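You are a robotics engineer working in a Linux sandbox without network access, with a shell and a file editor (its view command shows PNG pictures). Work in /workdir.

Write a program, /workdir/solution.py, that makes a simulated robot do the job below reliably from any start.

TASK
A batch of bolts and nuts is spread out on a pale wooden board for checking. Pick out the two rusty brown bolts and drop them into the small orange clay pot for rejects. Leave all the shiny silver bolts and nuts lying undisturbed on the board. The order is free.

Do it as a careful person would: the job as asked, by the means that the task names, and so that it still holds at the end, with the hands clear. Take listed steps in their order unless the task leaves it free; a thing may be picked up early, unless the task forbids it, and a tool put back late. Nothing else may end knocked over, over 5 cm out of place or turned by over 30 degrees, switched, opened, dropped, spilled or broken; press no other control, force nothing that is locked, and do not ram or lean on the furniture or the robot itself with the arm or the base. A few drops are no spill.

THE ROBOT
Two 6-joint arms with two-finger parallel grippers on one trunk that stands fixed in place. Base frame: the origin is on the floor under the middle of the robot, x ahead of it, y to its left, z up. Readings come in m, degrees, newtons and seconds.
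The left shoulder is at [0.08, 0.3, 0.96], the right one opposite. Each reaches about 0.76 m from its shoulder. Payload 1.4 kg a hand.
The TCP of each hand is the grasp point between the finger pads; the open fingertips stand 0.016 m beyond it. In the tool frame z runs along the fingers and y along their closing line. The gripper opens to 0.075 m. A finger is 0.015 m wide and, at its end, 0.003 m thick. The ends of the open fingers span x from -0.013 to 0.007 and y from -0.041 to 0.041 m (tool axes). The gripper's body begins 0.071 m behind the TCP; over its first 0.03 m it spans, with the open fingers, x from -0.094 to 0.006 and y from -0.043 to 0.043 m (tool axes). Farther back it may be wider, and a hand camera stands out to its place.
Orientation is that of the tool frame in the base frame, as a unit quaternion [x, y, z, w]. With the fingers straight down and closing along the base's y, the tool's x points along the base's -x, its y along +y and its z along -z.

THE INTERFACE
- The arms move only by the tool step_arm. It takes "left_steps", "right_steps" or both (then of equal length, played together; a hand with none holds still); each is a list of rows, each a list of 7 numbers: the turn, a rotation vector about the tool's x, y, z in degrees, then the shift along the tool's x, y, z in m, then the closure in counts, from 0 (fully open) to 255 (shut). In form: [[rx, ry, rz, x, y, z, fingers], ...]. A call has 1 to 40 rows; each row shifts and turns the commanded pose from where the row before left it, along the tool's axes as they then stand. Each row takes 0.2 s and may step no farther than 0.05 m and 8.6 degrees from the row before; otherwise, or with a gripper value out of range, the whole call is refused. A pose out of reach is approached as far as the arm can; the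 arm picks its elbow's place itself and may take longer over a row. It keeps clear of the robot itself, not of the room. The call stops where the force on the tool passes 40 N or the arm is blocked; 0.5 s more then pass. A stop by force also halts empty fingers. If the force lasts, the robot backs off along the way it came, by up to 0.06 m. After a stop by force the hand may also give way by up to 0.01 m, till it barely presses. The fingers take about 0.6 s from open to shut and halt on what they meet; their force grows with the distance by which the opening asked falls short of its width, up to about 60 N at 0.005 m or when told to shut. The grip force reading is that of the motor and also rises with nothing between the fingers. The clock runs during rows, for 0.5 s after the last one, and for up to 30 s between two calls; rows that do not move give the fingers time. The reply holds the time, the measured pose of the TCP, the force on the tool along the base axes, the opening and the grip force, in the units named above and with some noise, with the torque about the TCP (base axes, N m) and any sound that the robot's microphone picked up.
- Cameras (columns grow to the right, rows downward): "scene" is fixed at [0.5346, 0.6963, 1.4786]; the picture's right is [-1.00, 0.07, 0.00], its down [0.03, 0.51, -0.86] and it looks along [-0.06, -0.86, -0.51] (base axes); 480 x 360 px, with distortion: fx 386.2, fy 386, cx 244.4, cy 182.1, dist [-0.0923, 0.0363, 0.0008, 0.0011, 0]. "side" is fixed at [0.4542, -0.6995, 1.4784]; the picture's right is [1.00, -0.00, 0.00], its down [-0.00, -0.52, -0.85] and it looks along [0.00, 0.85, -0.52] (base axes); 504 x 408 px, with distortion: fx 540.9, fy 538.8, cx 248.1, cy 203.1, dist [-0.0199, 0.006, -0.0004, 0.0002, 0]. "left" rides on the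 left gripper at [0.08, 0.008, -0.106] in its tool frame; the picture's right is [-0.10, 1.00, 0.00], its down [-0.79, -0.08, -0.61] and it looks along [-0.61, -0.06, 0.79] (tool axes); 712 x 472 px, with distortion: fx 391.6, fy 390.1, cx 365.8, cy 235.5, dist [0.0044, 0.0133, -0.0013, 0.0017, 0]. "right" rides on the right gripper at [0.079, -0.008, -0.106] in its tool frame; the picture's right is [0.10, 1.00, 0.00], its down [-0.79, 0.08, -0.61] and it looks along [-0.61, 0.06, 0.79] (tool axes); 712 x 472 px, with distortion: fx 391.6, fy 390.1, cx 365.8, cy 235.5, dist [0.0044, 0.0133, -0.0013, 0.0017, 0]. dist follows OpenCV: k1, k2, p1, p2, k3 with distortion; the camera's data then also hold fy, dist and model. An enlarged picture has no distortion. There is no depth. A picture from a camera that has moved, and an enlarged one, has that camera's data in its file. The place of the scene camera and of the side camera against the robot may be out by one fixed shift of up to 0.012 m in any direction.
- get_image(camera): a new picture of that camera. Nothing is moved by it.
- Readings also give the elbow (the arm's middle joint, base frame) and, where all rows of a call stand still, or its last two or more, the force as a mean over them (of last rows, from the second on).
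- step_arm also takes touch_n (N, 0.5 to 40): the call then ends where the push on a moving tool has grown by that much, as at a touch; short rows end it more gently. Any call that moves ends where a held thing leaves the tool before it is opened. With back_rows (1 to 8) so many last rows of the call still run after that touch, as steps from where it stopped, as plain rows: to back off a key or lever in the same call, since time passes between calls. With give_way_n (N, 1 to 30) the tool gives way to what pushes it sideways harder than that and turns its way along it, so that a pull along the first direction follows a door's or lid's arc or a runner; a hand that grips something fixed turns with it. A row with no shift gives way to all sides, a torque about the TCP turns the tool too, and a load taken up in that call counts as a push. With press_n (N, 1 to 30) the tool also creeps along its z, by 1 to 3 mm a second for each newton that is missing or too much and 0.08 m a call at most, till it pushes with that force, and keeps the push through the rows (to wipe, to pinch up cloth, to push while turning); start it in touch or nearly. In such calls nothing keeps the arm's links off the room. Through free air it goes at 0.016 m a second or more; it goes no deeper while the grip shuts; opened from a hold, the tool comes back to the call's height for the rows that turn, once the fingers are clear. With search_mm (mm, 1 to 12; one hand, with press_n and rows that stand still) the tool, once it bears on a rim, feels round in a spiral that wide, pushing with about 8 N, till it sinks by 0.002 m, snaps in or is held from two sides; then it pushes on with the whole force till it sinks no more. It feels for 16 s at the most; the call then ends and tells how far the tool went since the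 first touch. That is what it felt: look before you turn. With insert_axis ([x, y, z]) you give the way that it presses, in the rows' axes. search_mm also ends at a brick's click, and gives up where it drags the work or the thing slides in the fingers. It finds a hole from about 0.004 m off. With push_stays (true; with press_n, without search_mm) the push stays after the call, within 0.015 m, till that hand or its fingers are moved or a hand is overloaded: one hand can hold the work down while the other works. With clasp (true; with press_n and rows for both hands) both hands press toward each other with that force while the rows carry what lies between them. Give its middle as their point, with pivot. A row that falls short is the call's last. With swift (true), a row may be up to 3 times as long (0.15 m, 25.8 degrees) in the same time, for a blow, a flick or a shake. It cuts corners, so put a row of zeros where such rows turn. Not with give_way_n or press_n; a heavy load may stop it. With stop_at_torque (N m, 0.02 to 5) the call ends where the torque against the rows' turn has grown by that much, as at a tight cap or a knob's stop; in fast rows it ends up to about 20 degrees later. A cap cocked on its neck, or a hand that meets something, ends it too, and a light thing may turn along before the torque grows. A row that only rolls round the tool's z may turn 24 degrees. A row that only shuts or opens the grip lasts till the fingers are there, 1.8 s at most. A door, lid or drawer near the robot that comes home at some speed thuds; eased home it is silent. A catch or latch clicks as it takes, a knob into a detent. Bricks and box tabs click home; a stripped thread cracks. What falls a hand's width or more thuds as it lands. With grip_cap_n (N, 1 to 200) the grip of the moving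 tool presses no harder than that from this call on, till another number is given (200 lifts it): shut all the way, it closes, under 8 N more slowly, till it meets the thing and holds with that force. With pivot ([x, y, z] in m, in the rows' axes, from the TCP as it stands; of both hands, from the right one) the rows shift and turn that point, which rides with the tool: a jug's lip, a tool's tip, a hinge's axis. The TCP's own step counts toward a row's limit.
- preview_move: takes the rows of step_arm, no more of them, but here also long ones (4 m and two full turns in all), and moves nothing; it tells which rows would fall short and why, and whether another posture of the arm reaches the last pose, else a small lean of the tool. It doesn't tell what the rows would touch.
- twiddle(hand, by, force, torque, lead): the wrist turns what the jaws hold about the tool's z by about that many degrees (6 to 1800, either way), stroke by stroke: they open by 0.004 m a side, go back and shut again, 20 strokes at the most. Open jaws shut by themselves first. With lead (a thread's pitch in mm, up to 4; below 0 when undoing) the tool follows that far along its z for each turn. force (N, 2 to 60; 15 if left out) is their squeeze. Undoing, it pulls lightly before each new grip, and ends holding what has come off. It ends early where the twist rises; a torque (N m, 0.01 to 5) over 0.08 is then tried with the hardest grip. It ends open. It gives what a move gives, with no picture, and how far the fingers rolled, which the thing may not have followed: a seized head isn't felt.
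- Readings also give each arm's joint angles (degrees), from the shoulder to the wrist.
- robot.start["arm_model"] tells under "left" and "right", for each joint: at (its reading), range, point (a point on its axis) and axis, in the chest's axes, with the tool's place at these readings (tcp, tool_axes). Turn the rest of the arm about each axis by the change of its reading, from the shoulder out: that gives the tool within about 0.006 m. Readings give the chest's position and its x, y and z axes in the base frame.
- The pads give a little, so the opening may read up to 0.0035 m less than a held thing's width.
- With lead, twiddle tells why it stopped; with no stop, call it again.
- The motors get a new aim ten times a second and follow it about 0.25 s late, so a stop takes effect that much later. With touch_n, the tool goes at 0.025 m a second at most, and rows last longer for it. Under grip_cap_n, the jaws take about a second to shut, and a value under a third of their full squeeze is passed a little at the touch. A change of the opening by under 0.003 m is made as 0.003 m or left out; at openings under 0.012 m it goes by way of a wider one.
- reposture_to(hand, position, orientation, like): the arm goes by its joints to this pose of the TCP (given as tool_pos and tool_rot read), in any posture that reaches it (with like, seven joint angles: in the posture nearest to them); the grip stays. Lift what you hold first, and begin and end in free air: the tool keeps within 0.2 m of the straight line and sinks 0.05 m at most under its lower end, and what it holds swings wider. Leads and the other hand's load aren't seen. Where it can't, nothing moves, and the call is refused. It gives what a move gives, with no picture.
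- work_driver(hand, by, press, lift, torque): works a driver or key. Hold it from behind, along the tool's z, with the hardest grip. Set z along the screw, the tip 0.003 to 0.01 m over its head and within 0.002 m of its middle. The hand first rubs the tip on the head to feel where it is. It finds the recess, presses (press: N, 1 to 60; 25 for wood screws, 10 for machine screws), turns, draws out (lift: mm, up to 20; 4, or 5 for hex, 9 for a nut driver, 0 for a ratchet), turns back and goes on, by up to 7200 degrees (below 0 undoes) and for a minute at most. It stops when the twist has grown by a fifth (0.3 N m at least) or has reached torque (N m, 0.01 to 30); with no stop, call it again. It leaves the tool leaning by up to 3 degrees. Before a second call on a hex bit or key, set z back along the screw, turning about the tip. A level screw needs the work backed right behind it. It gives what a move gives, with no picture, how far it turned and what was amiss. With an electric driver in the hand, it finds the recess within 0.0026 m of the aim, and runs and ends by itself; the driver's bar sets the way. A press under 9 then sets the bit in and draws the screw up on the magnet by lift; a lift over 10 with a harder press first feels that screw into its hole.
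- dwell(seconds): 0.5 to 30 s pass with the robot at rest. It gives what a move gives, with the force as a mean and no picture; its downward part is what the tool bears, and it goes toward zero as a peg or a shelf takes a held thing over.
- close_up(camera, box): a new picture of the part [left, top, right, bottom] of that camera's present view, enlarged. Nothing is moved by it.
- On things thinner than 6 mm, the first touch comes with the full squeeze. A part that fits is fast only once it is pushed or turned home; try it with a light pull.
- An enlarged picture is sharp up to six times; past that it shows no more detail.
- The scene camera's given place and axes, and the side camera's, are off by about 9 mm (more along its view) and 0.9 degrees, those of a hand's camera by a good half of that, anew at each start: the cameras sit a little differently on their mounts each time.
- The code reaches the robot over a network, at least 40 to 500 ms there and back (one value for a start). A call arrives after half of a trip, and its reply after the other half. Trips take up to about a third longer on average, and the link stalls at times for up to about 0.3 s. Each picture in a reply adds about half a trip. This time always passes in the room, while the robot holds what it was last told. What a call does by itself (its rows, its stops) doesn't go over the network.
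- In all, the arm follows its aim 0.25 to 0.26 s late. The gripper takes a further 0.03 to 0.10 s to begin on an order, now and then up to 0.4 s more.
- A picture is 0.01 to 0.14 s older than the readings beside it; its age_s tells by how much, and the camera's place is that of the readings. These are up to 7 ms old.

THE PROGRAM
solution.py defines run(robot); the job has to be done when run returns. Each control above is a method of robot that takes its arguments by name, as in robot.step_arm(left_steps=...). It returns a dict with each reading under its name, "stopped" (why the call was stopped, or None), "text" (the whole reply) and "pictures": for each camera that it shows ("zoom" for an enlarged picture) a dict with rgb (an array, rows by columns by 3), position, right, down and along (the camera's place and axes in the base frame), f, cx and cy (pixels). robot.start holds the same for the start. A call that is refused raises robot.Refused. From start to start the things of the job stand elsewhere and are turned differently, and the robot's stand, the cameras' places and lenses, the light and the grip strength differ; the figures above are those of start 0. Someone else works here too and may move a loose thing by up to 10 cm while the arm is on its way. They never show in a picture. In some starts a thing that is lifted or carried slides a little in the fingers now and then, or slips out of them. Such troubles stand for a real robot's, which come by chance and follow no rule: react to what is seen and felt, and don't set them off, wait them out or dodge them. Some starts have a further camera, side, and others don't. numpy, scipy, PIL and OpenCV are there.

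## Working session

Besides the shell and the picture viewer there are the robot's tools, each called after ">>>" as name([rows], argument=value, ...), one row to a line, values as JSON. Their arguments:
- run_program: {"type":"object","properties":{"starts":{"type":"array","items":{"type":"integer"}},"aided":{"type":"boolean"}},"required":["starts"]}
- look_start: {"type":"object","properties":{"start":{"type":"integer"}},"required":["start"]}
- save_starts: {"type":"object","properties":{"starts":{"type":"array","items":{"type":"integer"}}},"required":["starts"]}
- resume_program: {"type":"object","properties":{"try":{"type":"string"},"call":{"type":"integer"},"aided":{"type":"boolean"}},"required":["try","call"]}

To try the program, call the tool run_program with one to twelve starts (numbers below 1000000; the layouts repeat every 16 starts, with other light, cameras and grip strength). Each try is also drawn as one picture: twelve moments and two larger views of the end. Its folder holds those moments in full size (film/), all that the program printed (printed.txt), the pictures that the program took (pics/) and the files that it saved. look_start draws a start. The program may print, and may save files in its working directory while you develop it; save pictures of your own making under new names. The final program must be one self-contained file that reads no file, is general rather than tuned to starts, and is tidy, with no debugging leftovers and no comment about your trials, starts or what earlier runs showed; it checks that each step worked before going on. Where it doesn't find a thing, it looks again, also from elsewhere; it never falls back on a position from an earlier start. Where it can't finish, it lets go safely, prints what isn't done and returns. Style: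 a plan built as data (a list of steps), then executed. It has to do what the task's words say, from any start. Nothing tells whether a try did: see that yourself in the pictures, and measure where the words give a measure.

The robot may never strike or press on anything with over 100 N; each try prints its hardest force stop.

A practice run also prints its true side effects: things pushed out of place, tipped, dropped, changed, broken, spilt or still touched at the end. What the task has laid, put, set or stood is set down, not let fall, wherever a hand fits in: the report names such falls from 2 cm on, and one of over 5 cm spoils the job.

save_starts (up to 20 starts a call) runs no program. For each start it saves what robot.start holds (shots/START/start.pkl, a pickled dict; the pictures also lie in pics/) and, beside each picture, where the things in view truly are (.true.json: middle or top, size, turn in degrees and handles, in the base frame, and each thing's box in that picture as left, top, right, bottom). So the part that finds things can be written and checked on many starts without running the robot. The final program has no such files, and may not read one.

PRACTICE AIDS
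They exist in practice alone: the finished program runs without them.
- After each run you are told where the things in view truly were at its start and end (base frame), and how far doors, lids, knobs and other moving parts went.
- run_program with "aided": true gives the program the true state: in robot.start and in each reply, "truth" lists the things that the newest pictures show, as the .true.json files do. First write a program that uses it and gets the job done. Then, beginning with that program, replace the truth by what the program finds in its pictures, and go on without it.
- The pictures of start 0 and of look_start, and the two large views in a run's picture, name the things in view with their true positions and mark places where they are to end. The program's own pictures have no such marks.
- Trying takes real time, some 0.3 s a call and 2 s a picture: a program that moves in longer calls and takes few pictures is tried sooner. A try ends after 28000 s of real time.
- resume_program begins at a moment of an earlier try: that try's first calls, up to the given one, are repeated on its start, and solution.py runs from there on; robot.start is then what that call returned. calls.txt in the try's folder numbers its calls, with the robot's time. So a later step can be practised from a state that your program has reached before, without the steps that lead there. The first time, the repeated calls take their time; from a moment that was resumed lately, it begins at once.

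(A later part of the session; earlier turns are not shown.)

```bash
cd /workdir; cat > util.py <<'E'
import pickle,json,glob,numpy as np,cv2
def truth(s):
    seen={}
    for f in glob.glob(f'/workdir/shots/{s}/pics/*.true.json'):
        for o in json.load(open(f))['things']:
            seen[(o['name'],tuple(o['centre']))]=o
    return list(seen.values())
def start(s): return pickle.load(open(f'/workdir/shots/{s}/start.pkl','rb'))
E
python3 -c "
from util import *
for s in range(16):
    T=truth(s)
    b=[o for o in T if o['name']=='sign board'][0]
    p=[o for o in T if o['name']=='clay pot'][0]
    print(s,b['centre'],b['yaw'],'pot',p['centre'],[ (np.round(np.array(o['centre'])-b['centre'],3).tolist(),o['yaw']) for o in T if o['name']=='scrap bolt'], list(start(s)['pictures']))
T=truth(0)
b=[o for o in T if o['name']=='sign board'][0]
for o in T: print(o['name'],np.round(np.array(o['centre'])-b['centre'],3),o.get('size'))
for cam in ['scene','side']:
  for part in range(2):
    ims=[]
    for s in range(part*8,part*8+8):
        d=start(s)
        im=d['pictures'][cam]['rgb'] if cam in d['pictures'] else np.zeros((360,480,3),np.uint8)
        c=np.zeros((410,506,3),np.uint8); c[:im.shape[0],:im.shape[1]]=im
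        cv2.putText(c,str(s),(5,25),0,0.8,(255,255,0),2)
        ims.append(c)
    M=np.vstack([np.hstack(ims[i*4:i*4+4]) for i in range(2)])
    cv2.imwrite(f'/tmp/m_{cam}{part}.png',M[...,::-1])
"
```

```text
0 [0.59, 0.115, 0.889] 90.0 pot [0.574, -0.202, 0.921] [([0.01, 0.04, 0.017], 0.0), ([0.04, -0.04, 0.017], 0.0)] ['scene', 'right', 'left', 'side']
1 [0.59, -0.04, 0.889] 90.0 pot [0.56, -0.275, 0.921] [([0.01, 0.04, 0.017], 0.0), ([0.04, -0.04, 0.017], 0.0)] ['scene', 'right', 'left', 'side']
2 [0.59, -0.088, 0.889] 90.0 pot [0.583, -0.429, 0.921] [([0.01, 0.04, 0.017], 0.0), ([0.04, -0.04, 0.017], 0.0)] ['scene', 'right', 'left', 'side']
3 [0.64, 0.112, 0.889] 90.0 pot [0.69, -0.092, 0.921] [([0.01, 0.04, 0.017], 0.0), ([0.04, -0.04, 0.017], 0.0)] ['scene', 'right', 'left', 'side']
4 [0.59, -0.047, 0.889] 90.0 pot [0.615, -0.407, 0.921] [([0.01, 0.04, 0.017], 0.0), ([0.04, -0.04, 0.017], 0.0)] ['scene', 'right', 'left', 'side']
5 [0.64, 0.077, 0.889] 90.0 pot [0.608, -0.235, 0.921] [([0.01, 0.04, 0.017], 0.0), ([0.04, -0.04, 0.017], 0.0)] ['scene', 'right', 'left', 'side']
6 [0.64, 0.222, 0.889] 90.0 pot [0.588, -0.09, 0.921] [([0.01, 0.04, 0.017], 0.0), ([0.04, -0.04, 0.017], 0.0)] ['scene', 'right', 'left', 'side']
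7 [0.59, 0.026, 0.889] 90.0 pot [0.589, -0.281, 0.921] [([0.01, 0.04, 0.017], 0.0), ([0.04, -0.04, 0.017], 0.0)] ['scene', 'right', 'left', 'side']
8 [0.543, 0.1, 0.889] 90.0 pot [0.569, -0.208, 0.921] [([0.01, 0.04, 0.017], 0.0), ([0.04, -0.04, 0.017], 0.0)] ['scene', 'right', 'left', 'side']
9 [0.64, 0.293, 0.889] 90.0 pot [0.624, -0.01, 0.921] [([0.01, 0.04, 0.017], 0.0), ([0.04, -0.04, 0.017], 0.0)] ['scene', 'right', 'left', 'side']
10 [0.59, 0.287, 0.889] 90.0 pot [0.621, -0.023, 0.921] [([0.01, 0.04, 0.017], 0.0), ([0.04, -0.04, 0.017], 0.0)] ['scene', 'right', 'left', 'side']
11 [0.59, -0.137, 0.889] 90.0 pot [0.575, -0.337, 0.921] [([0.01, 0.04, 0.017], 0.0), ([0.04, -0.04, 0.017], 0.0)] ['scene', 'right', 'left', 'side']
12 [0.64, -0.067, 0.889] 90.0 pot [0.593, -0.349, 0.921] [([0.01, 0.04, 0.017], 0.0), ([0.04, -0.04, 0.017], 0.0)] ['scene', 'right', 'left', 'side']
13 [0.59, -0.079, 0.889] 90.0 pot [0.53, -0.421, 0.921] [([0.01, 0.04, 0.017], 0.0), ([0.04, -0.04, 0.017], 0.0)] ['scene', 'right', 'left', 'side']
14 [0.59, 0.048, 0.889] 90.0 pot [0.549, -0.301, 0.921] [([0.01, 0.04, 0.017], 0.0), ([0.04, -0.04, 0.017], 0.0)] ['scene', 'right', 'left', 'side']
15 [0.59, 0.177, 0.889] 90.0 pot [0.671, -0.147, 0.921] [([0.01, 0.04, 0.017], 0.0), ([0.04, -0.04, 0.017], 0.0)] ['scene', 'right', 'left', 'side']
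scrap bolt [0.01  0.04  0.017] [0.058, 0.018, 0.021]
clay pot [-0.016 -0.317  0.032] [0.09, 0.09, 0.082]
scrap bolt [ 0.04  -0.04   0.017] [0.068, 0.018, 0.021]
hex bolt [0.004 0.    0.016] [0.056, 0.015, 0.017]
hex bolt [-0.007  0.08   0.015] [0.045, 0.012, 0.014]
hex bolt [ 0.037 -0.07   0.016] [0.056, 0.015, 0.017]
hex bolt [0.045 0.017 0.014] [0.045, 0.012, 0.014]
hex bolt [0.046 0.089 0.014] [0.045, 0.012, 0.014]
hex bolt [-0.01  -0.081  0.015] [0.045, 0.012, 0.014]
hex nut [0.05  0.04  0.015] [0.02, 0.02, 0.012]
hex nut [-0.043 -0.04   0.016] [0.022, 0.022, 0.013]
sign board [0. 0. 0.] [0.22, 0.12, 0.018]
wood block [0.185 0.085 0.036] [0.09, 0.04, 0.09]
yellow sponge [0.21  0.31  0.011] None
battery pack [ 0.24  -0.465  0.022] [0.076, 0.116, 0.062]
```

View /tmp/m_scene0.png

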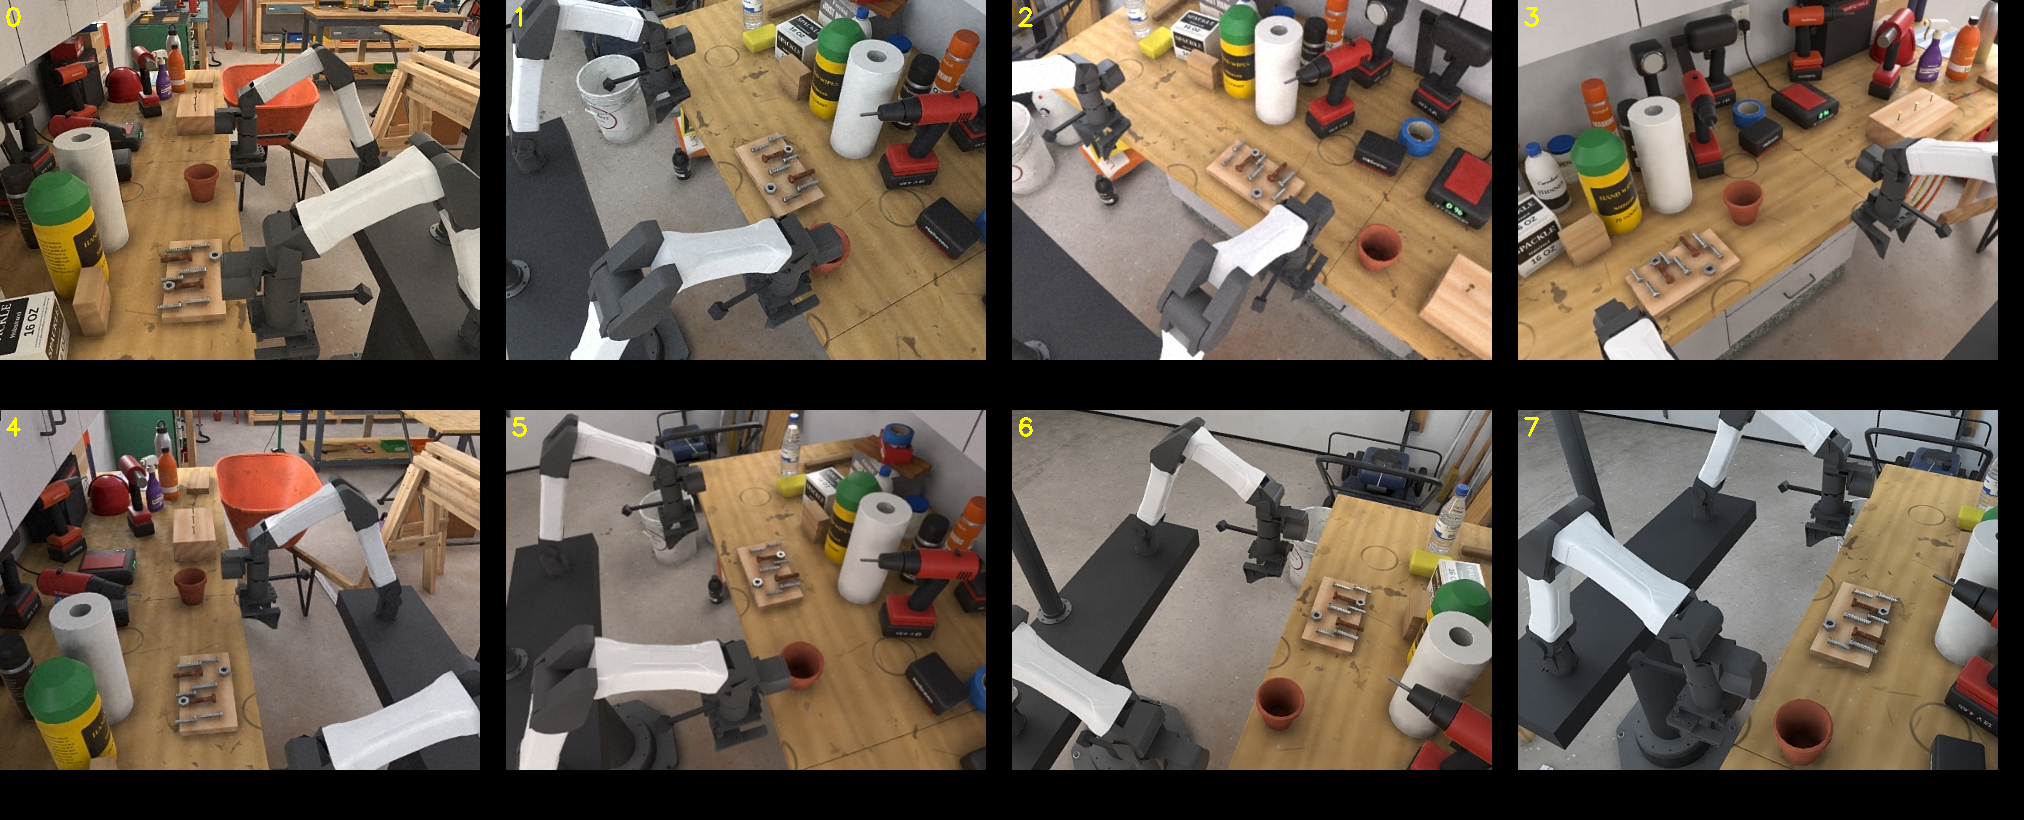

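View /tmp/m_scene1.png

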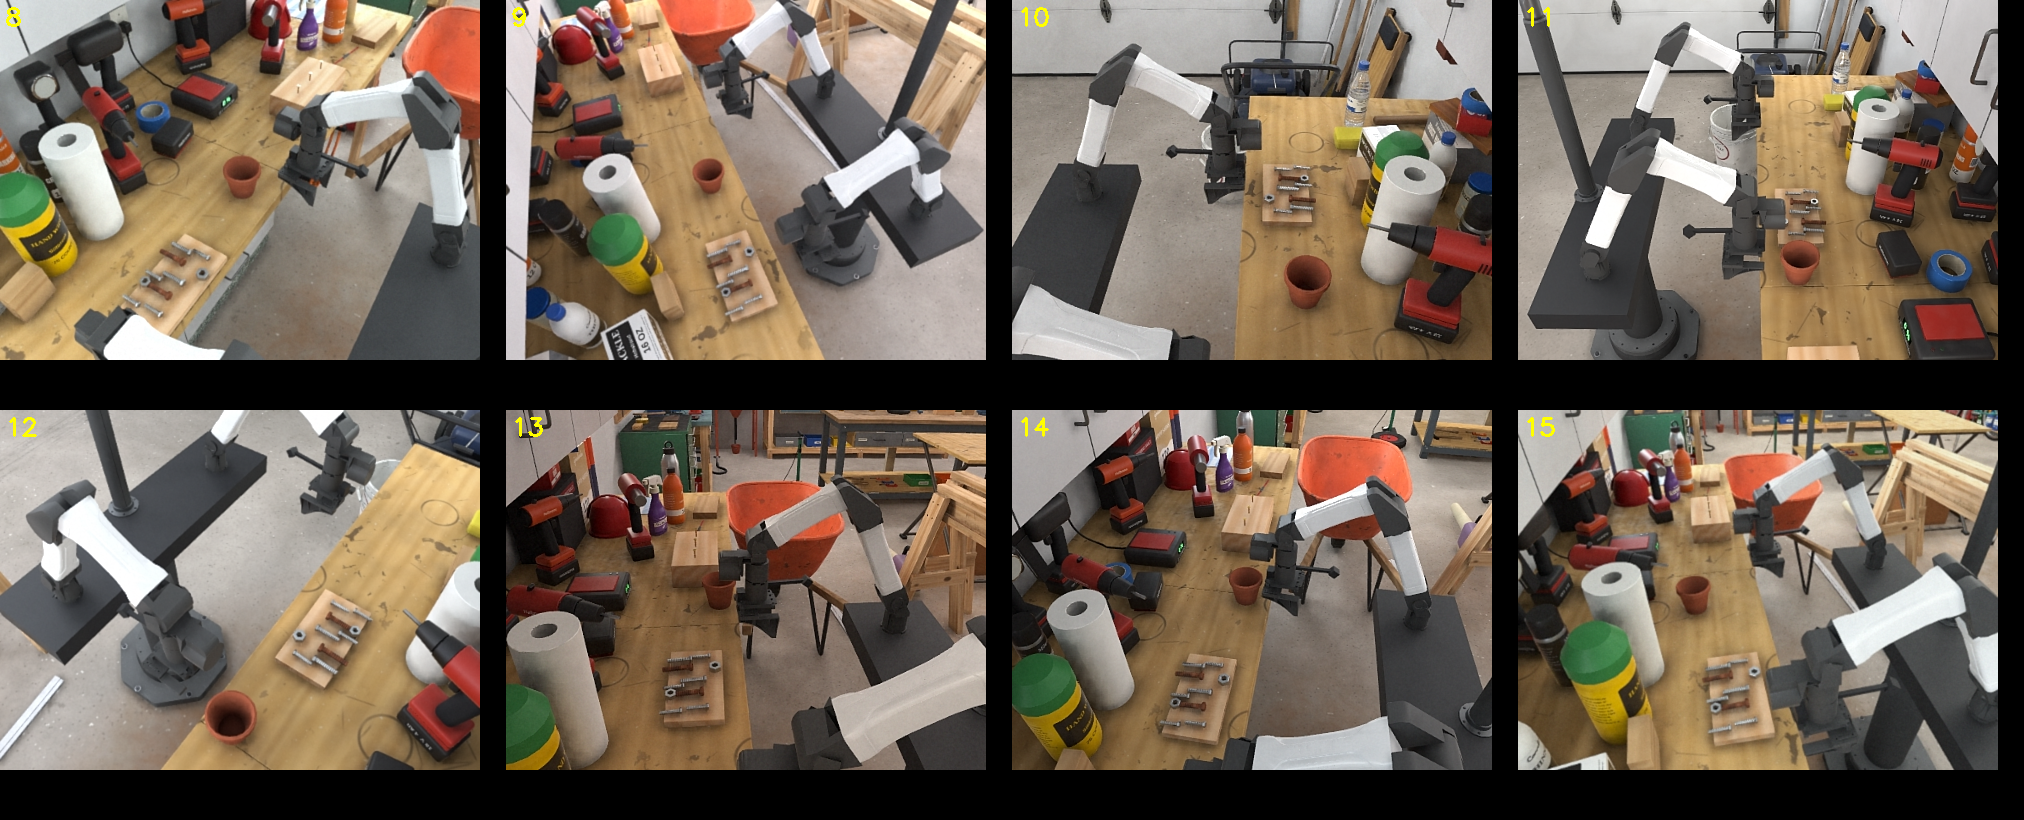

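```bash
cd /workdir; ls; cat >> util.py <<'E'
def proj(p,P):
    P=np.atleast_2d(np.array(P,float))-np.array(p['position'])
    R=np.array([p['right'],p['down'],p['along']],float)
    c=P@R.T
    x=c[:,0]/c[:,2]; y=c[:,1]/c[:,2]
    if p.get('dist') is not None:
        k1,k2,p1,p2,k3=p['dist']; r2=x*x+y*y; g=1+k1*r2+k2*r2*r2+k3*r2**3
        x,y=x*g+2*p1*x*y+p2*(r2+2*x*x), y*g+p1*(r2+2*y*y)+2*p2*x*y
    return np.c_[x*p['f']+p['cx'],y*p.get('fy',p['f'])+p['cy']]
def ortho(p,x0,x1,y0,y1,z,res):
    xs=np.arange(x1,x0,-res); ys=np.arange(y1,y0,-res)
    X,Y=np.meshgrid(xs,ys,indexing='ij')
    uv=proj(p,np.c_[X.ravel(),Y.ravel(),np.full(X.size,z)]).reshape(X.shape+(2,)).astype(np.float32)
    return cv2.remap(p['rgb'],uv[...,0],uv[...,1],cv2.INTER_CUBIC)
E
python3 -c "
from util import *
ims=[]
for s in range(16):
    d=start(s);T=truth(s)
    b=[o for o in T if o['name']=='sign board'][0]['centre']
    for c in ['scene','side']:
        im=ortho(d['pictures'][c],b[0]-.1,b[0]+.1,b[1]-.15,b[1]+.15,0.9,0.001)[:200,:300].copy()
        cv2.putText(im,f'{s}{c}',(5,15),0,0.5,(255,255,0),1)
        ims.append(im)
ims+= [ims[0]*0]*4
M=np.vstack([np.hstack(ims[i*6:i*6+6]) for i in range(6)])
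cv2.imwrite('/tmp/o.png',M[...,::-1])
"
```

```text
pics
shots
start0
util.py
```

View /tmp/o.png

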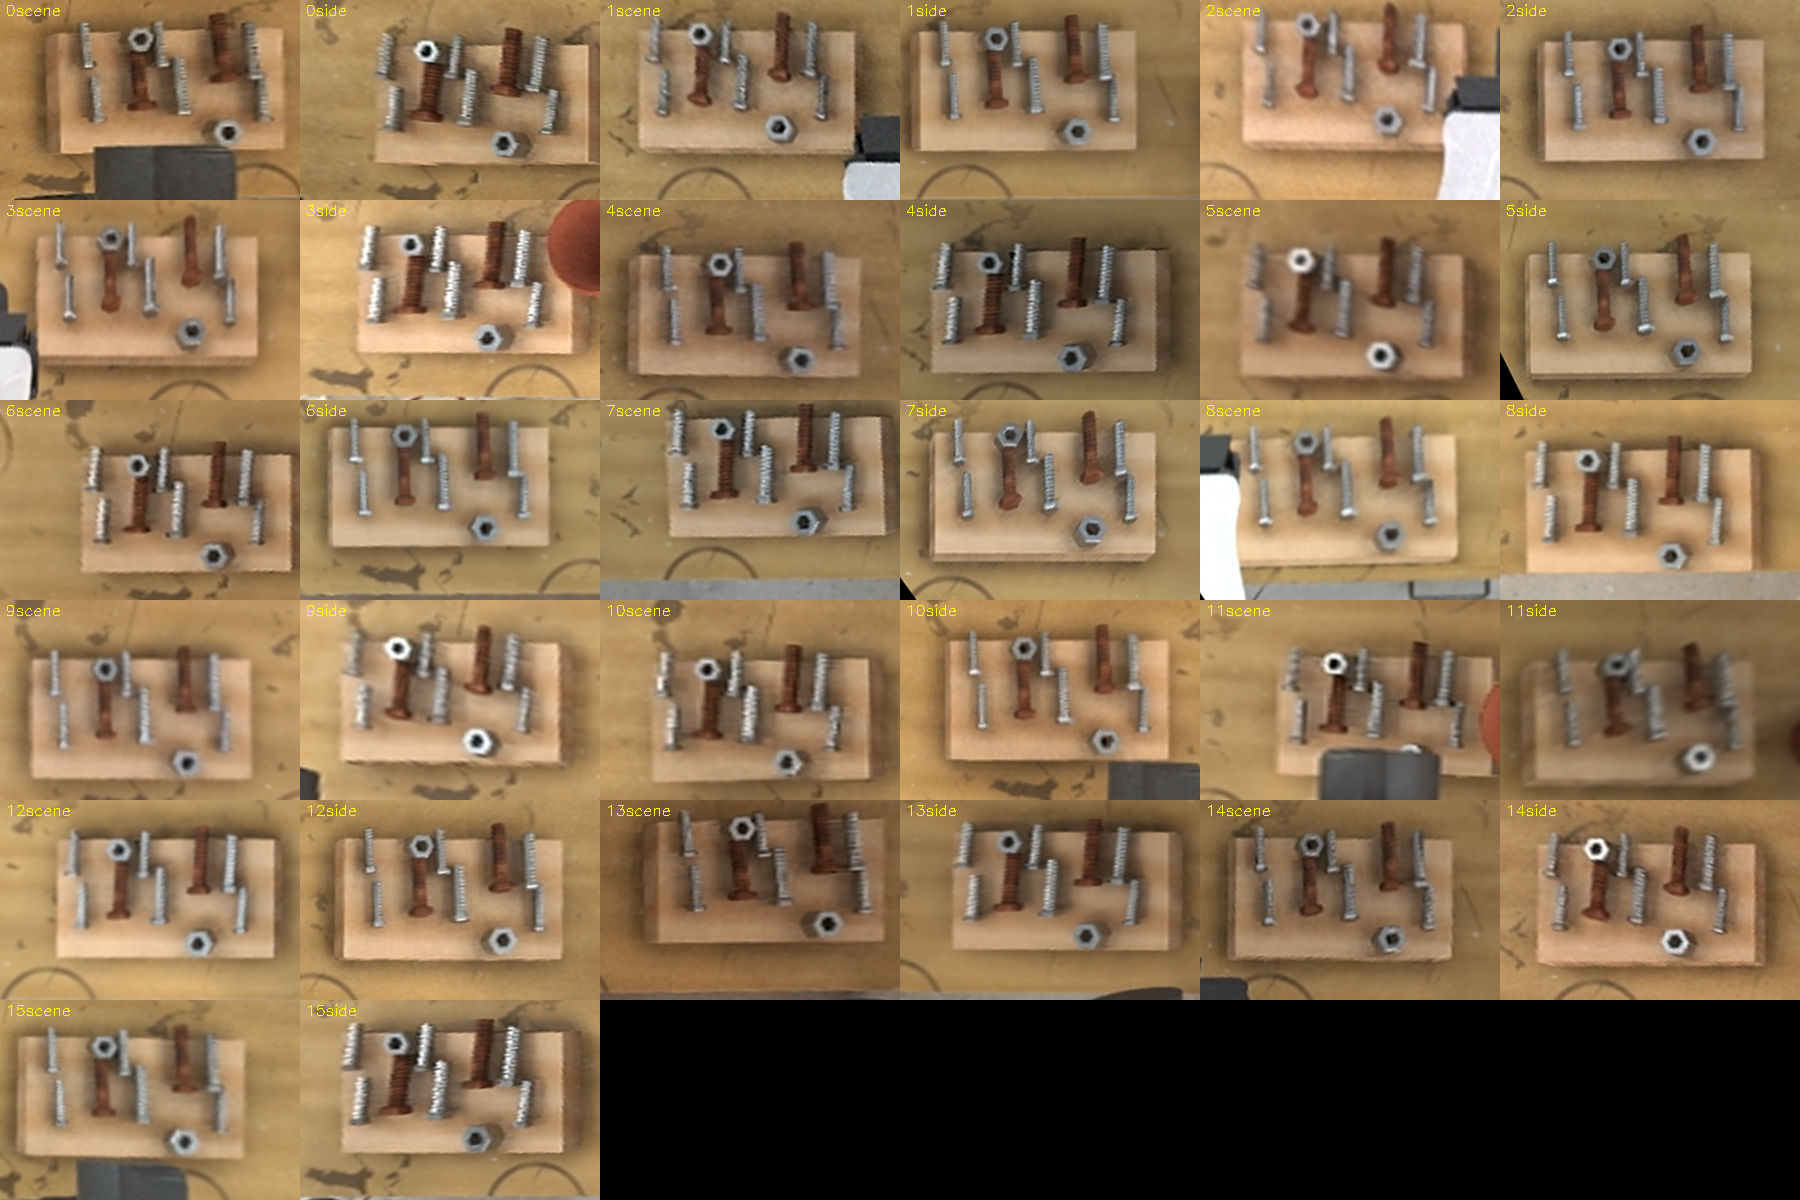

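```bash
cd /workdir; cat > kin.py <<'E'
import numpy as np
from scipy.spatial.transform import Rotation as Rot
from scipy.optimize import least_squares
J=[0,1,3,4,5,6]
def rod(v):
    t=np.linalg.norm(v)
    if t<1e-12: return np.eye(3)
    k=v/t; K=np.array([[0,-k[2],k[1]],[k[2],0,-k[0]],[-k[1],k[0],0]])
    return np.eye(3)+np.sin(t)*K+(1-np.cos(t))*K@K
class Arm:
    def __init__(s,m,chest):
        s.at=np.array(m['at'])[J]; s.rng=np.array(m['range'])[J]
        s.pt=np.array(m['point'])[J]+chest; s.ax=np.array(m['axis'])[J]; s.ax/=np.linalg.norm(s.ax,axis=1)[:,None]
        s.tcp=np.array(m['tcp'])+chest; s.R=Rot.from_matrix(np.array(m['tool_axes']).T).as_matrix()
    def fk(s,q,jac=False):
        R=np.eye(3); t=np.zeros(3); P=[];A=[]
        for i in range(6):
            p=R@s.pt[i]+t; a=R@s.ax[i]; P.append(p);A.append(a)
            Q=rod(a*np.radians(q[i]-s.at[i])); R=Q@R; t=Q@(t-p)+p
        p=R@s.tcp+t
        if jac: return p,R@s.R,np.array(P),np.array(A)
        return p,R@s.R
    def ik(s,p,R,q0=None,m=3):
        q=np.array([0,50,60,20,90,0.] if q0 is None else q0,float)
        lo=s.rng[:,0]+m; hi=s.rng[:,1]-m; lo[2]=max(lo[2],14+m)
        for it in range(60):
            pp,RR,P,A=s.fk(q,True)
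            e=np.r_[p-pp,0.2*Rot.from_matrix(R@RR.T).as_rotvec()]
            if np.linalg.norm(e)<1e-4: break
            Jm=np.r_[np.cross(A,pp-P).T,0.2*A.T]
            dq=np.degrees(Jm.T@np.linalg.solve(Jm@Jm.T+1e-5*np.eye(6),e))
            dq*=min(1,15/np.abs(dq).max())
            q=np.clip(q+dq,lo,hi)
        return q,np.linalg.norm(e)
def toolR(yaw,tilt,roll=0):
    return Rot.from_euler('ZYZ',[yaw,180-tilt,roll],degrees=True).as_matrix()
E
python3 -c "
from util import *; from kin import *
print(toolR(0,30))
for s in range(16):
    d=start(s);T=truth(s)
    arms={h:Arm(d['arm_model'][h],np.array(d['chest position'])) for h in ['left','right']}
    out=f'{s:2d} '
    for o in sorted([o for o in T if o['name']=='scrap bolt'],key=lambda o:o['size'][0]):
        c=np.array(o['centre']); tip=np.array([c[0]-o['size'][0]/2+0.024,c[1],0.904])
        out+=f' bolt{c[:2]}'
        for h in arms:
          for yw in [0,15]:
            best='--'
            for th in range(10,80,2):
                R=toolR(yw*np.sign(c[1]-arms[h].pt[0][1]),th); p=tip-R[:,2]*0.012
                q,e=arms[h].ik(p,R,m=8)
                if e<5e-4: best=th;break
            out+=f' {h[0]}{best}'
    c=[o for o in T if o['name']=='clay pot'][0]['centre']
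    out+=f' pot{c[:2]}'
    for h in arms:
        best='--'
        az=np.degrees(np.arctan2(c[1]-arms[h].pt[0][1],c[0]-.06))
        for th in range(10,120,2):
            R=toolR(az,th); p=np.array([c[0],c[1],0.99])-R[:,2]*0.012
            q,e=arms[h].ik(p,R,m=8)
            if e<5e-4: best=th;break
        out+=f' {h[0]}{best}'
    print(out)
"
```

```text
[[-0.8660254  0.         0.5      ]
 [ 0.         1.         0.       ]
 [-0.5        0.        -0.8660254]]
 0  bolt[0.6   0.155] l24 l24 r72 r62 bolt[0.63  0.075] l36 l34 r58 r52 pot[0.574, -0.202] l68 r26
 1  bolt[0.6 0. ] l40 l36 r40 r36 bolt[ 0.63 -0.08] l58 l52 r36 r34 pot[0.56, -0.275] l80 r22
 2  bolt[ 0.6   -0.048] l48 l44 r34 r32 bolt[ 0.63  -0.128] l70 l60 r32 r30 pot[0.583, -0.429] l-- r30
 3  bolt[0.65  0.152] l34 l34 r-- r72 bolt[0.68  0.072] l46 l44 r68 r62 pot[0.69, -0.092] l74 r54
 4  bolt[ 0.6   -0.007] l40 l38 r38 r36 bolt[ 0.63  -0.087] l60 l54 r34 r34 pot[0.615, -0.407] l-- r34
 5  bolt[0.65  0.117] l38 l36 r74 r64 bolt[0.68  0.037] l50 l48 r62 r56 pot[0.608, -0.235] l82 r32
 6  bolt[0.65  0.262] l30 l30 r-- r-- bolt[0.68  0.182] l38 l38 r-- r-- pot[0.588, -0.09] l52 r36
 7  bolt[0.6   0.066] l32 l30 r50 r46 bolt[ 0.63  -0.014] l46 l44 r42 r40 pot[0.589, -0.281] l94 r28
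 8  bolt[0.553 0.14 ] l16 l16 r58 r50 bolt[0.583 0.06 ] l28 l26 r46 r40 pot[0.569, -0.208] l68 r26
 9  bolt[0.65  0.333] l30 l30 r-- r-- bolt[0.68  0.253] l36 l36 r-- r-- pot[0.624, -0.01] l50 r48
10  bolt[0.6   0.327] l20 l20 r-- r-- bolt[0.63  0.247] l26 l26 r-- r-- pot[0.621, -0.023] l50 r46
11  bolt[ 0.6   -0.097] l56 l50 r28 r28 bolt[ 0.63  -0.177] l-- l72 r28 r28 pot[0.575, -0.337] l-- r26
12  bolt[ 0.65  -0.027] l54 l50 r46 r44 bolt[ 0.68  -0.107] l78 l68 r44 r42 pot[0.593, -0.349] l-- r28
13  bolt[ 0.6   -0.039] l46 l42 r34 r32 bolt[ 0.63  -0.119] l68 l60 r32 r32 pot[0.53, -0.421] l-- r20
14  bolt[0.6   0.088] l30 l28 r56 r48 bolt[0.63  0.008] l44 l40 r46 r42 pot[0.549, -0.301] l86 r22
15  bolt[0.6   0.217] l22 l22 r-- r78 bolt[0.63  0.137] l30 l30 r72 r62 pot[0.671, -0.147] l78 r48
```

```bash
cd /workdir; cat > solution.py <<'E'
import numpy as np, pickle, os, sys
from scipy.spatial.transform import Rotation as Rot
def toolR(yaw,tilt,roll=0):
    return Rot.from_euler('ZYZ',[yaw,180-tilt,roll],degrees=True).as_matrix()
def run(robot):
    print(os.getcwd(), os.path.exists('/workdir/kin.py'), sys.version)
    log=[]
    h='left'
    st=robot.start
    cmd=[np.array(st[h+'_tool_pos']),Rot.from_quat(st[h+'_tool_rot']).as_matrix()]
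    def go(p,R,g=0,hold=2):
        p=np.array(p,float)
        rv=Rot.from_matrix(cmd[1].T@R).as_rotvec()
        n=int(max(1,np.ceil(np.linalg.norm(p-cmd[0])/0.03),np.ceil(np.degrees(np.linalg.norm(rv))/6)))
        rows=[];Rc=cmd[1]
        for i in range(n):
            rows.append([*np.degrees(rv/n),*(Rc.T@(p-cmd[0])/n),g]); Rc=Rc@Rot.from_rotvec(rv/n).as_matrix()
        rows+=[[0]*6+[g]]*hold
        r=robot.step_arm(**{h+'_steps':[[float(v) for v in row] for row in rows]})
        cmd[:]=[p,R]
        Rm=Rot.from_quat(r[h+'_tool_rot']).as_matrix()
        print('go',p,'err',np.round((np.array(r[h+'_tool_pos'])-p)*1000,1),np.round(np.degrees(Rot.from_matrix(Rm@R.T).as_rotvec()),1),r['stopped'],r[h+'_contact_force'],r[h+'_grip_width'],list(r['pictures']))
        log.append(r); return r
    def pic(c):
        r=robot.get_image(camera=c); log.append(r); return r
    def zoom(c,box):
        r=robot.close_up(camera=c,box=box); log.append(r); return r
    r=go([0.40,0.30,1.0],toolR(0,0)); print(r['text'])
    r=go([0.46,0.14,1.02],toolR(0,10)); r=pic(h); print(r['text'])
    go([0.50,0.12,1.02],toolR(0,25)); pic(h)
    r=zoom(h,[200,0,520,200]); print(r['text'],{k:v for k,v in r['pictures']['zoom'].items() if k!='rgb'},r['pictures']['zoom']['rgb'].shape)
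    go([0.58,0.075,0.97],toolR(0,40)); pic(h); pic('side'); zoom('side',[200,130,400,330])
    go([0.58,0.075,0.97],toolR(0,40),g=170,hold=5); pic(h); zoom(h,[290,160,450,280])
    go([0.58,0.075,0.97],toolR(0,40),g=255,hold=5); pic(h); zoom('side',[240,190,340,290])
    go([0.61,0.075,0.94],toolR(0,40),g=170,hold=5); pic(h); zoom('side',[220,180,380,310])
    for dy in [0.002,0.004,0.006,0.008,0.004,0.0,-0.004]:
        go([0.61,0.075+dy,0.94],toolR(0,40),g=170)
    go([0.50,0.12,1.02],toolR(0,25))
    pickle.dump(log,open('log.pkl','wb'))
E
```

```text
(no output)
```

>>> run_program(starts=[0])

```text
start 0: the program ran to its end; ended at 28 s after 27 calls; force stops 0; side effects: none; picture: runs/002_start0/film.png
truly, at the start (base frame, m): scrap bolt middle [0.6, 0.155, 0.906], turned 0.0 degrees; clay pot middle [0.574, -0.202, 0.921], turned 37.0 degrees; scrap bolt middle [0.63, 0.075, 0.906], turned 0.0 degrees; hex bolt middle [0.594, 0.115, 0.905], turned 0.0 degrees; hex bolt middle [0.583, 0.195, 0.904], turned 0.0 degrees; hex bolt middle [0.627, 0.045, 0.905], turned -1.0 degrees; hex bolt middle [0.635, 0.132, 0.903], turned 0.0 degrees; hex bolt middle [0.636, 0.204, 0.903], turned 0.0 degrees; hex bolt middle [0.58, 0.034, 0.904], turned -3.0 degrees; hex nut middle [0.64, 0.155, 0.904], turned 0.0 degrees; hex nut middle [0.547, 0.075, 0.905], turned 0.0 degrees; sign board middle [0.59, 0.115, 0.889], turned 90.0 degrees; wood block middle [0.775, 0.2, 0.925], turned -85.0 degrees; yellow sponge middle [0.8, 0.425, 0.9]; battery pack middle [0.83, -0.35, 0.911], turned 8.0 degrees
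truly, at the end (base frame, m): scrap bolt middle [0.592, 0.165, 0.907], turned -13.0 degrees; clay pot middle [0.574, -0.202, 0.921], turned 37.0 degrees; scrap bolt middle [0.63, 0.075, 0.906], turned 0.0 degrees; hex bolt middle [0.594, 0.115, 0.905], turned 0.0 degrees; hex bolt middle [0.583, 0.195, 0.904], turned 0.0 degrees; hex bolt middle [0.627, 0.045, 0.905], turned -1.0 degrees; hex bolt middle [0.635, 0.132, 0.903], turned 0.0 degrees; hex bolt middle [0.636, 0.204, 0.903], turned 0.0 degrees; hex bolt middle [0.58, 0.034, 0.904], turned -3.0 degrees; hex nut middle [0.64, 0.155, 0.904], turned 0.0 degrees; hex nut middle [0.547, 0.075, 0.905], turned 0.0 degrees; sign board middle [0.59, 0.115, 0.889], turned 90.0 degrees; wood block middle [0.775, 0.2, 0.925], turned -85.0 degrees; wipes tub middle [0.83, 0.1, 0.975], turned -80.0 degrees; wipes tub cap middle [0.83, 0.1, 1.103], turned -80.0 degrees; paper towel roll middle [0.81, -0.035, 1.015], turned 0.0 degrees
0749 []
t: 1.9
left_tool_pos: [0.3994, 0.2984, 1.0019]
left_tool_rot: [0.002, 1.0, 0.0, 0.003]
left_contact_force: [-4.2, -0.3, -2.3]
left_mean force: [-6.14, -0.29, -2.65]
left_wrist_torque: [-0.01, -0.05, -0.03]
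left_grip_width: 0.0749
left_grasp_force: 0.0
left_joint angles: [0.2, 25.5, 0.0, 68.2, 86.0, 90.0, 0.1]
left_elbow: [0.194, 0.299, 1.1978]
right_tool_pos: [0.397, -0.3007, 0.8847]
right_tool_rot: [-0.001, 1.0, 0.004, 0.001]
right_contact_force: [0.3, 0.0, 0.1]
right_mean force: [0.04, -0.01, -0.15]
right_wrist_torque: [0.02, -0.05, 0.04]
right_grip_width: 0.0749
right_grasp_force: 0.1
right_joint angles: [-0.3, 26.8, 0.0, 93.3, 59.9, 89.6, -0.4]
right_elbow: [0.1991, -0.301, 1.1959]
left joints allow a turn about the tool's z of: [120.0, -120.0]
chest position: [0.0, 0.0, 0.9601]
chest axes: [[1.0, 0.0, 0.0], [0.0, 1.0, 0.0], [0.0, 0.0, 1.0]]
go [0.46 0.14 1.02] err [-19.2  44.3  -3.9] [-0.5  2.2 -0.5] None [-8.6, 2.1, -4.3] 0.0749 []
taken
go [0.5  0.12 1.02] err [-17.7  45.1 -12.1] [-0.4  3.3 -0.4] None [4.4, -1.1, 2.5] 0.0749 []
2.23 times; it has an f, cx and cy of its own {'position': array([0.3695, 0.1741, 1.0775]), 'right': array([0.0991, 0.9946, 0.0298]), 'down': array([ 0.5046, -0.0761,  0.8601]), 'along': array([ 0.8577, -0.0702, -0.5094]), 'f': 872.4, 'cx': 369.5, 'cy': 538.6, 'age_s': 0.101} (475, 712, 3)
go [0.58  0.075 0.97 ] err [-20.6  43.6  -6. ] [-0.4  2.4 -0.4] None [-4.1, 1.1, -0.3] 0.0749 []
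go [0.58  0.075 0.97 ] err [-18.7  43.4  -7. ] [-0.5  1.9 -0. ] None [0.2, 1.0, 0.5] 0.0252 []
go [0.58  0.075 0.97 ] err [-18.9  43.   -7.2] [-0.4  1.9 -0.2] None [-0.4, 0.8, 0.9] 0.0 []
go [0.61  0.075 0.94 ] err [-24.3  45.  -10. ] [-0.2  2.6  0.2] None [-5.5, 2.6, -0.6] 0.0248 []
go [0.61  0.077 0.94 ] err [-22.9  43.7  -9.3] [-0.3  2.1  0. ] None [-1.7, 1.4, 0.4] 0.0248 []
go [0.61  0.079 0.94 ] err [-21.9  43.9  -9.3] [-0.3  2.1  0.1] None [0.3, -2.0, 1.7] 0.0248 []
go [0.61  0.081 0.94 ] err [-21.8  42.9 -10.2] [-0.3  2.2  0.1] None [2.5, -1.4, 1.9] 0.0248 []
go [0.61  0.083 0.94 ] err [-21.6  42.1 -11.1] [-0.3  2.2  0.1] None [2.5, -1.6, 2.3] 0.0248 []
go [0.61  0.079 0.94 ] err [-22.2  44.8 -11.1] [-0.3  2.2  0. ] None [0.8, -0.3, 0.5] 0.0248 []
go [0.61  0.075 0.94 ] err [-22.2  46.9 -10.4] [-0.3  2.1 -0.1] None [-6.7, 2.2, -1.3] 0.0248 []
go [0.61  0.071 0.94 ] err [-22.1  46.2 -10.3] [-0.6  2.1 -0.3] None [-4.8, 3.2, -1.1] 0.0248 []
go [0.5  0.12 1.02] err [-18.6  42.3 -15.8] [ 0.2  2.9 -0.1] None [-4.2, 1.4, -4.4] 0.0745 []
```

```bash
cd /workdir/runs/002_start0; ls . pics film; head -3 printed.txt; cat calls.txt | cut -c1-220 | head -8; python3 -c "
import pickle
L=pickle.load(open('log.pkl','rb'))
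print(L[1]['text'][:900]); print([k for k in L[1]]); print([k for k in L[2]])
"
```

```text
.:
calls.txt
film
film.png
log.pkl
pics
printed.txt
solution.py

film:
00_0s.png
01_5s.png
02_5s.png
03_11s.png
04_11s.png
05_16s.png
06_16s.png
07_22s.png
08_22s.png
09_28s.png
10_28s.png
11_28s.png

pics:
000_left.json
000_left.png
000_right.json
000_right.png
000_scene.json
000_scene.png
000_side.json
000_side.png
003_left.json
003_left.png
006_left.json
006_left.png
007_zoom.json
007_zoom.png
009_left.json
009_left.png
010_side.json
010_side.png
011_zoom.json
011_zoom.png
014_left.json
014_left.png
015_zoom.json
015_zoom.png
017_left.json
017_left.png
018_zoom.json
018_zoom.png
021_left.json
021_left.png
022_zoom.json
022_zoom.png
/workdir/runs/002_start0 True 3.13.15 (main, Aug  5 2026, 12:25:43) [GCC 15.3.0]
go [0.4 0.3 1. ] err [-0.6 -1.6  1.9] [ 0.  -0.3 -0.2] None [-4.2, -0.3, -2.3] 0.0749 []
t: 1.9
1 1.9 s step_arm
2 3.5 s step_arm
3 3.7 s get_image
4 5.5 s step_arm
5 5.7 s get_image
6 6.0 s close_up
7 7.9 s step_arm
8 8.1 s get_image
t: 3.5
left_tool_pos: [0.4408, 0.1843, 1.0161]
left_tool_rot: [0.004, 0.998, -0.005, 0.068]
left_contact_force: [-8.6, 2.1, -4.3]
left_wrist_torque: [-0.06, 0.0, 0.0]
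left_grip_width: 0.0749
left_grasp_force: 0.0
left_joint angles: [15.8, 34.4, 0.0, 50.3, 87.6, 91.5, 15.3]
left_elbow: [0.2229, 0.2539, 1.1779]
left hand out of reach, approached as far as the arm can: row 5 (row 5: joint 4 at its end (1 is at the shoulder); short by 0.02 m and 1.0 degrees)
right_tool_pos: [0.397, -0.3008, 0.8847]
right_tool_rot: [-0.001, 1.0, 0.004, 0.001]
right_contact_force: [-0.1, 0.4, 0.3]
right_wrist_torque: [0.03, 0.01, 0.02]
right_grip_width: 0.0749
right_grasp_force: 0.0
right_joint angles: [-0.3, 26.8, 0.0, 93.3, 59.9, 89.6, -0.4]
right_elbow: [0.1991, -0.301, 1.1959]
left joints allow a turn about the tool's z of: [140.0, -100.0]
chest position: [0.0, 0.0, 0.9601]
chest axes: [[1.0, 0.0, 0.0], [0
['stopped', 'text', 't', 'left_tool_pos', 'left_tool_rot', 'left_contact_force', 'left_wrist_torque', 'left_grip_width', 'left_grasp_force', 'left_joint angles', 'left_elbow', 'left hand out of reach, approached as far as the arm can', 'right_tool_pos', 'right_tool_rot', 'right_contact_force', 'right_wrist_torque', 'right_grip_width', 'right_grasp_force', 'right_joint angles', 'right_elbow', "left joints allow a turn about the tool's z of", 'chest position', 'chest axes', 'pictures']
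['stopped', 'text', 'taken', 'pictures']
```

View /workdir/runs/002_start0/film.png

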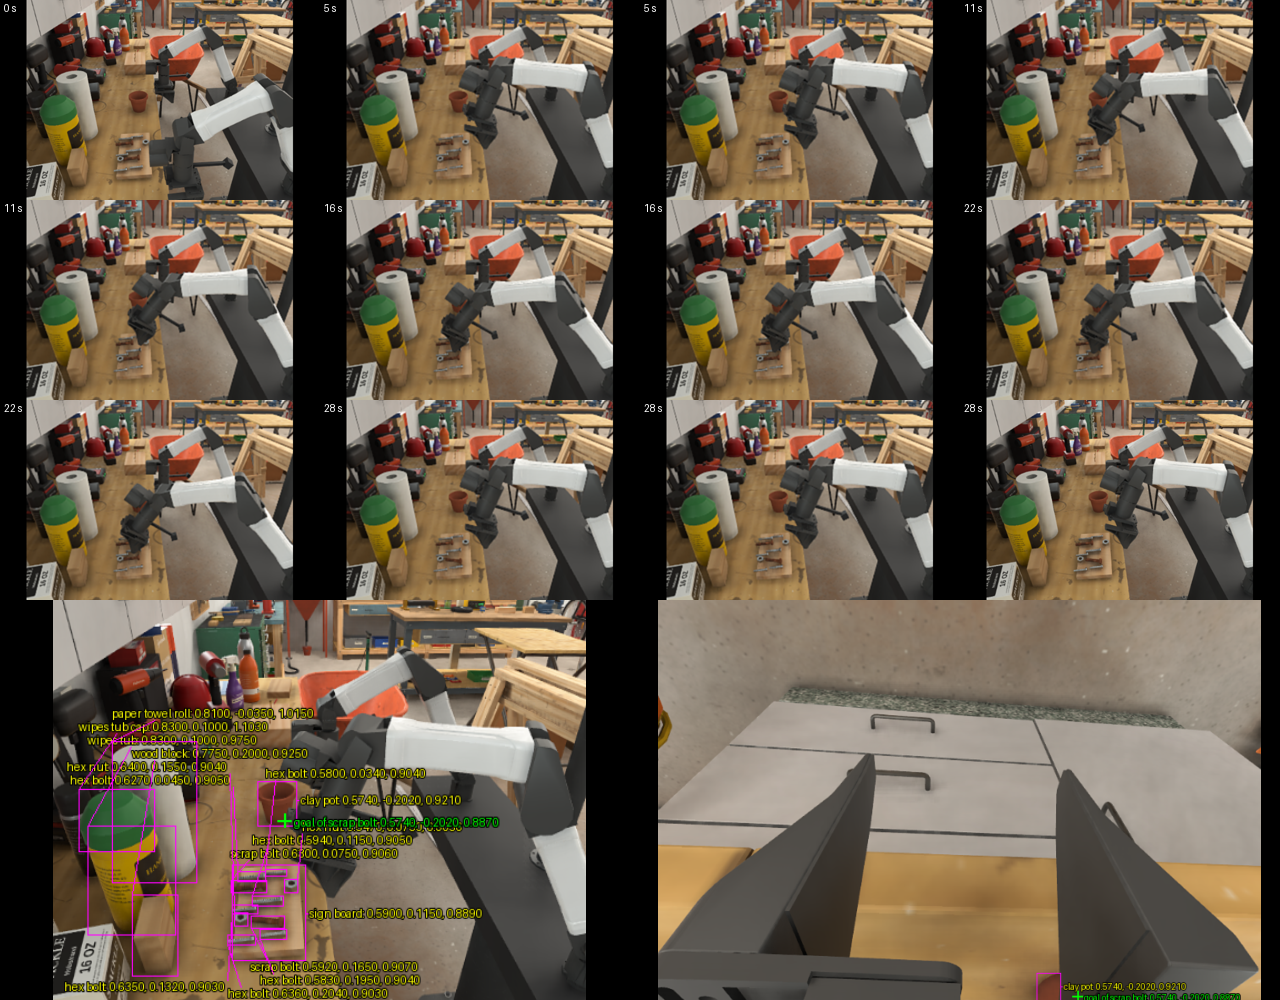

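```bash
cd /workdir/runs/002_start0/pics; cat > /workdir/mont.py <<'E'
import sys,cv2,numpy as np
def mont(ims,cols,out,w=712,h=476,names=None):
    T=[]
    for i,im in enumerate(ims):
        s=min(w/im.shape[1],h/im.shape[0]); im=cv2.resize(im,None,fx=s,fy=s,interpolation=cv2.INTER_AREA if s<1 else cv2.INTER_CUBIC)
        c=np.zeros((h,w,3),np.uint8); im=im[:h,:w]; c[:im.shape[0],:im.shape[1]]=im
        if names: cv2.putText(c,str(names[i]),(5,18),0,0.55,(0,255,255),2)
        T.append(c)
    while len(T)%cols: T.append(T[0]*0)
    cv2.imwrite(out,np.vstack([np.hstack(T[i:i+cols]) for i in range(0,len(T),cols)]))
if __name__=='__main__':
    cols=int(sys.argv[1]); w=int(sys.argv[2]); fs=sys.argv[3:]
    mont([cv2.imread(f) for f in fs],cols,'/tmp/m.png',w,int(w*476/712),[f[-26:].replace('/pics','') for f in fs])
E
python3 /workdir/mont.py 3 660 003_left.png 006_left.png 009_left.png 011_zoom.png 014_left.png 015_zoom.png 018_zoom.png 021_left.png 022_zoom.png
```

```text
(no output)
```

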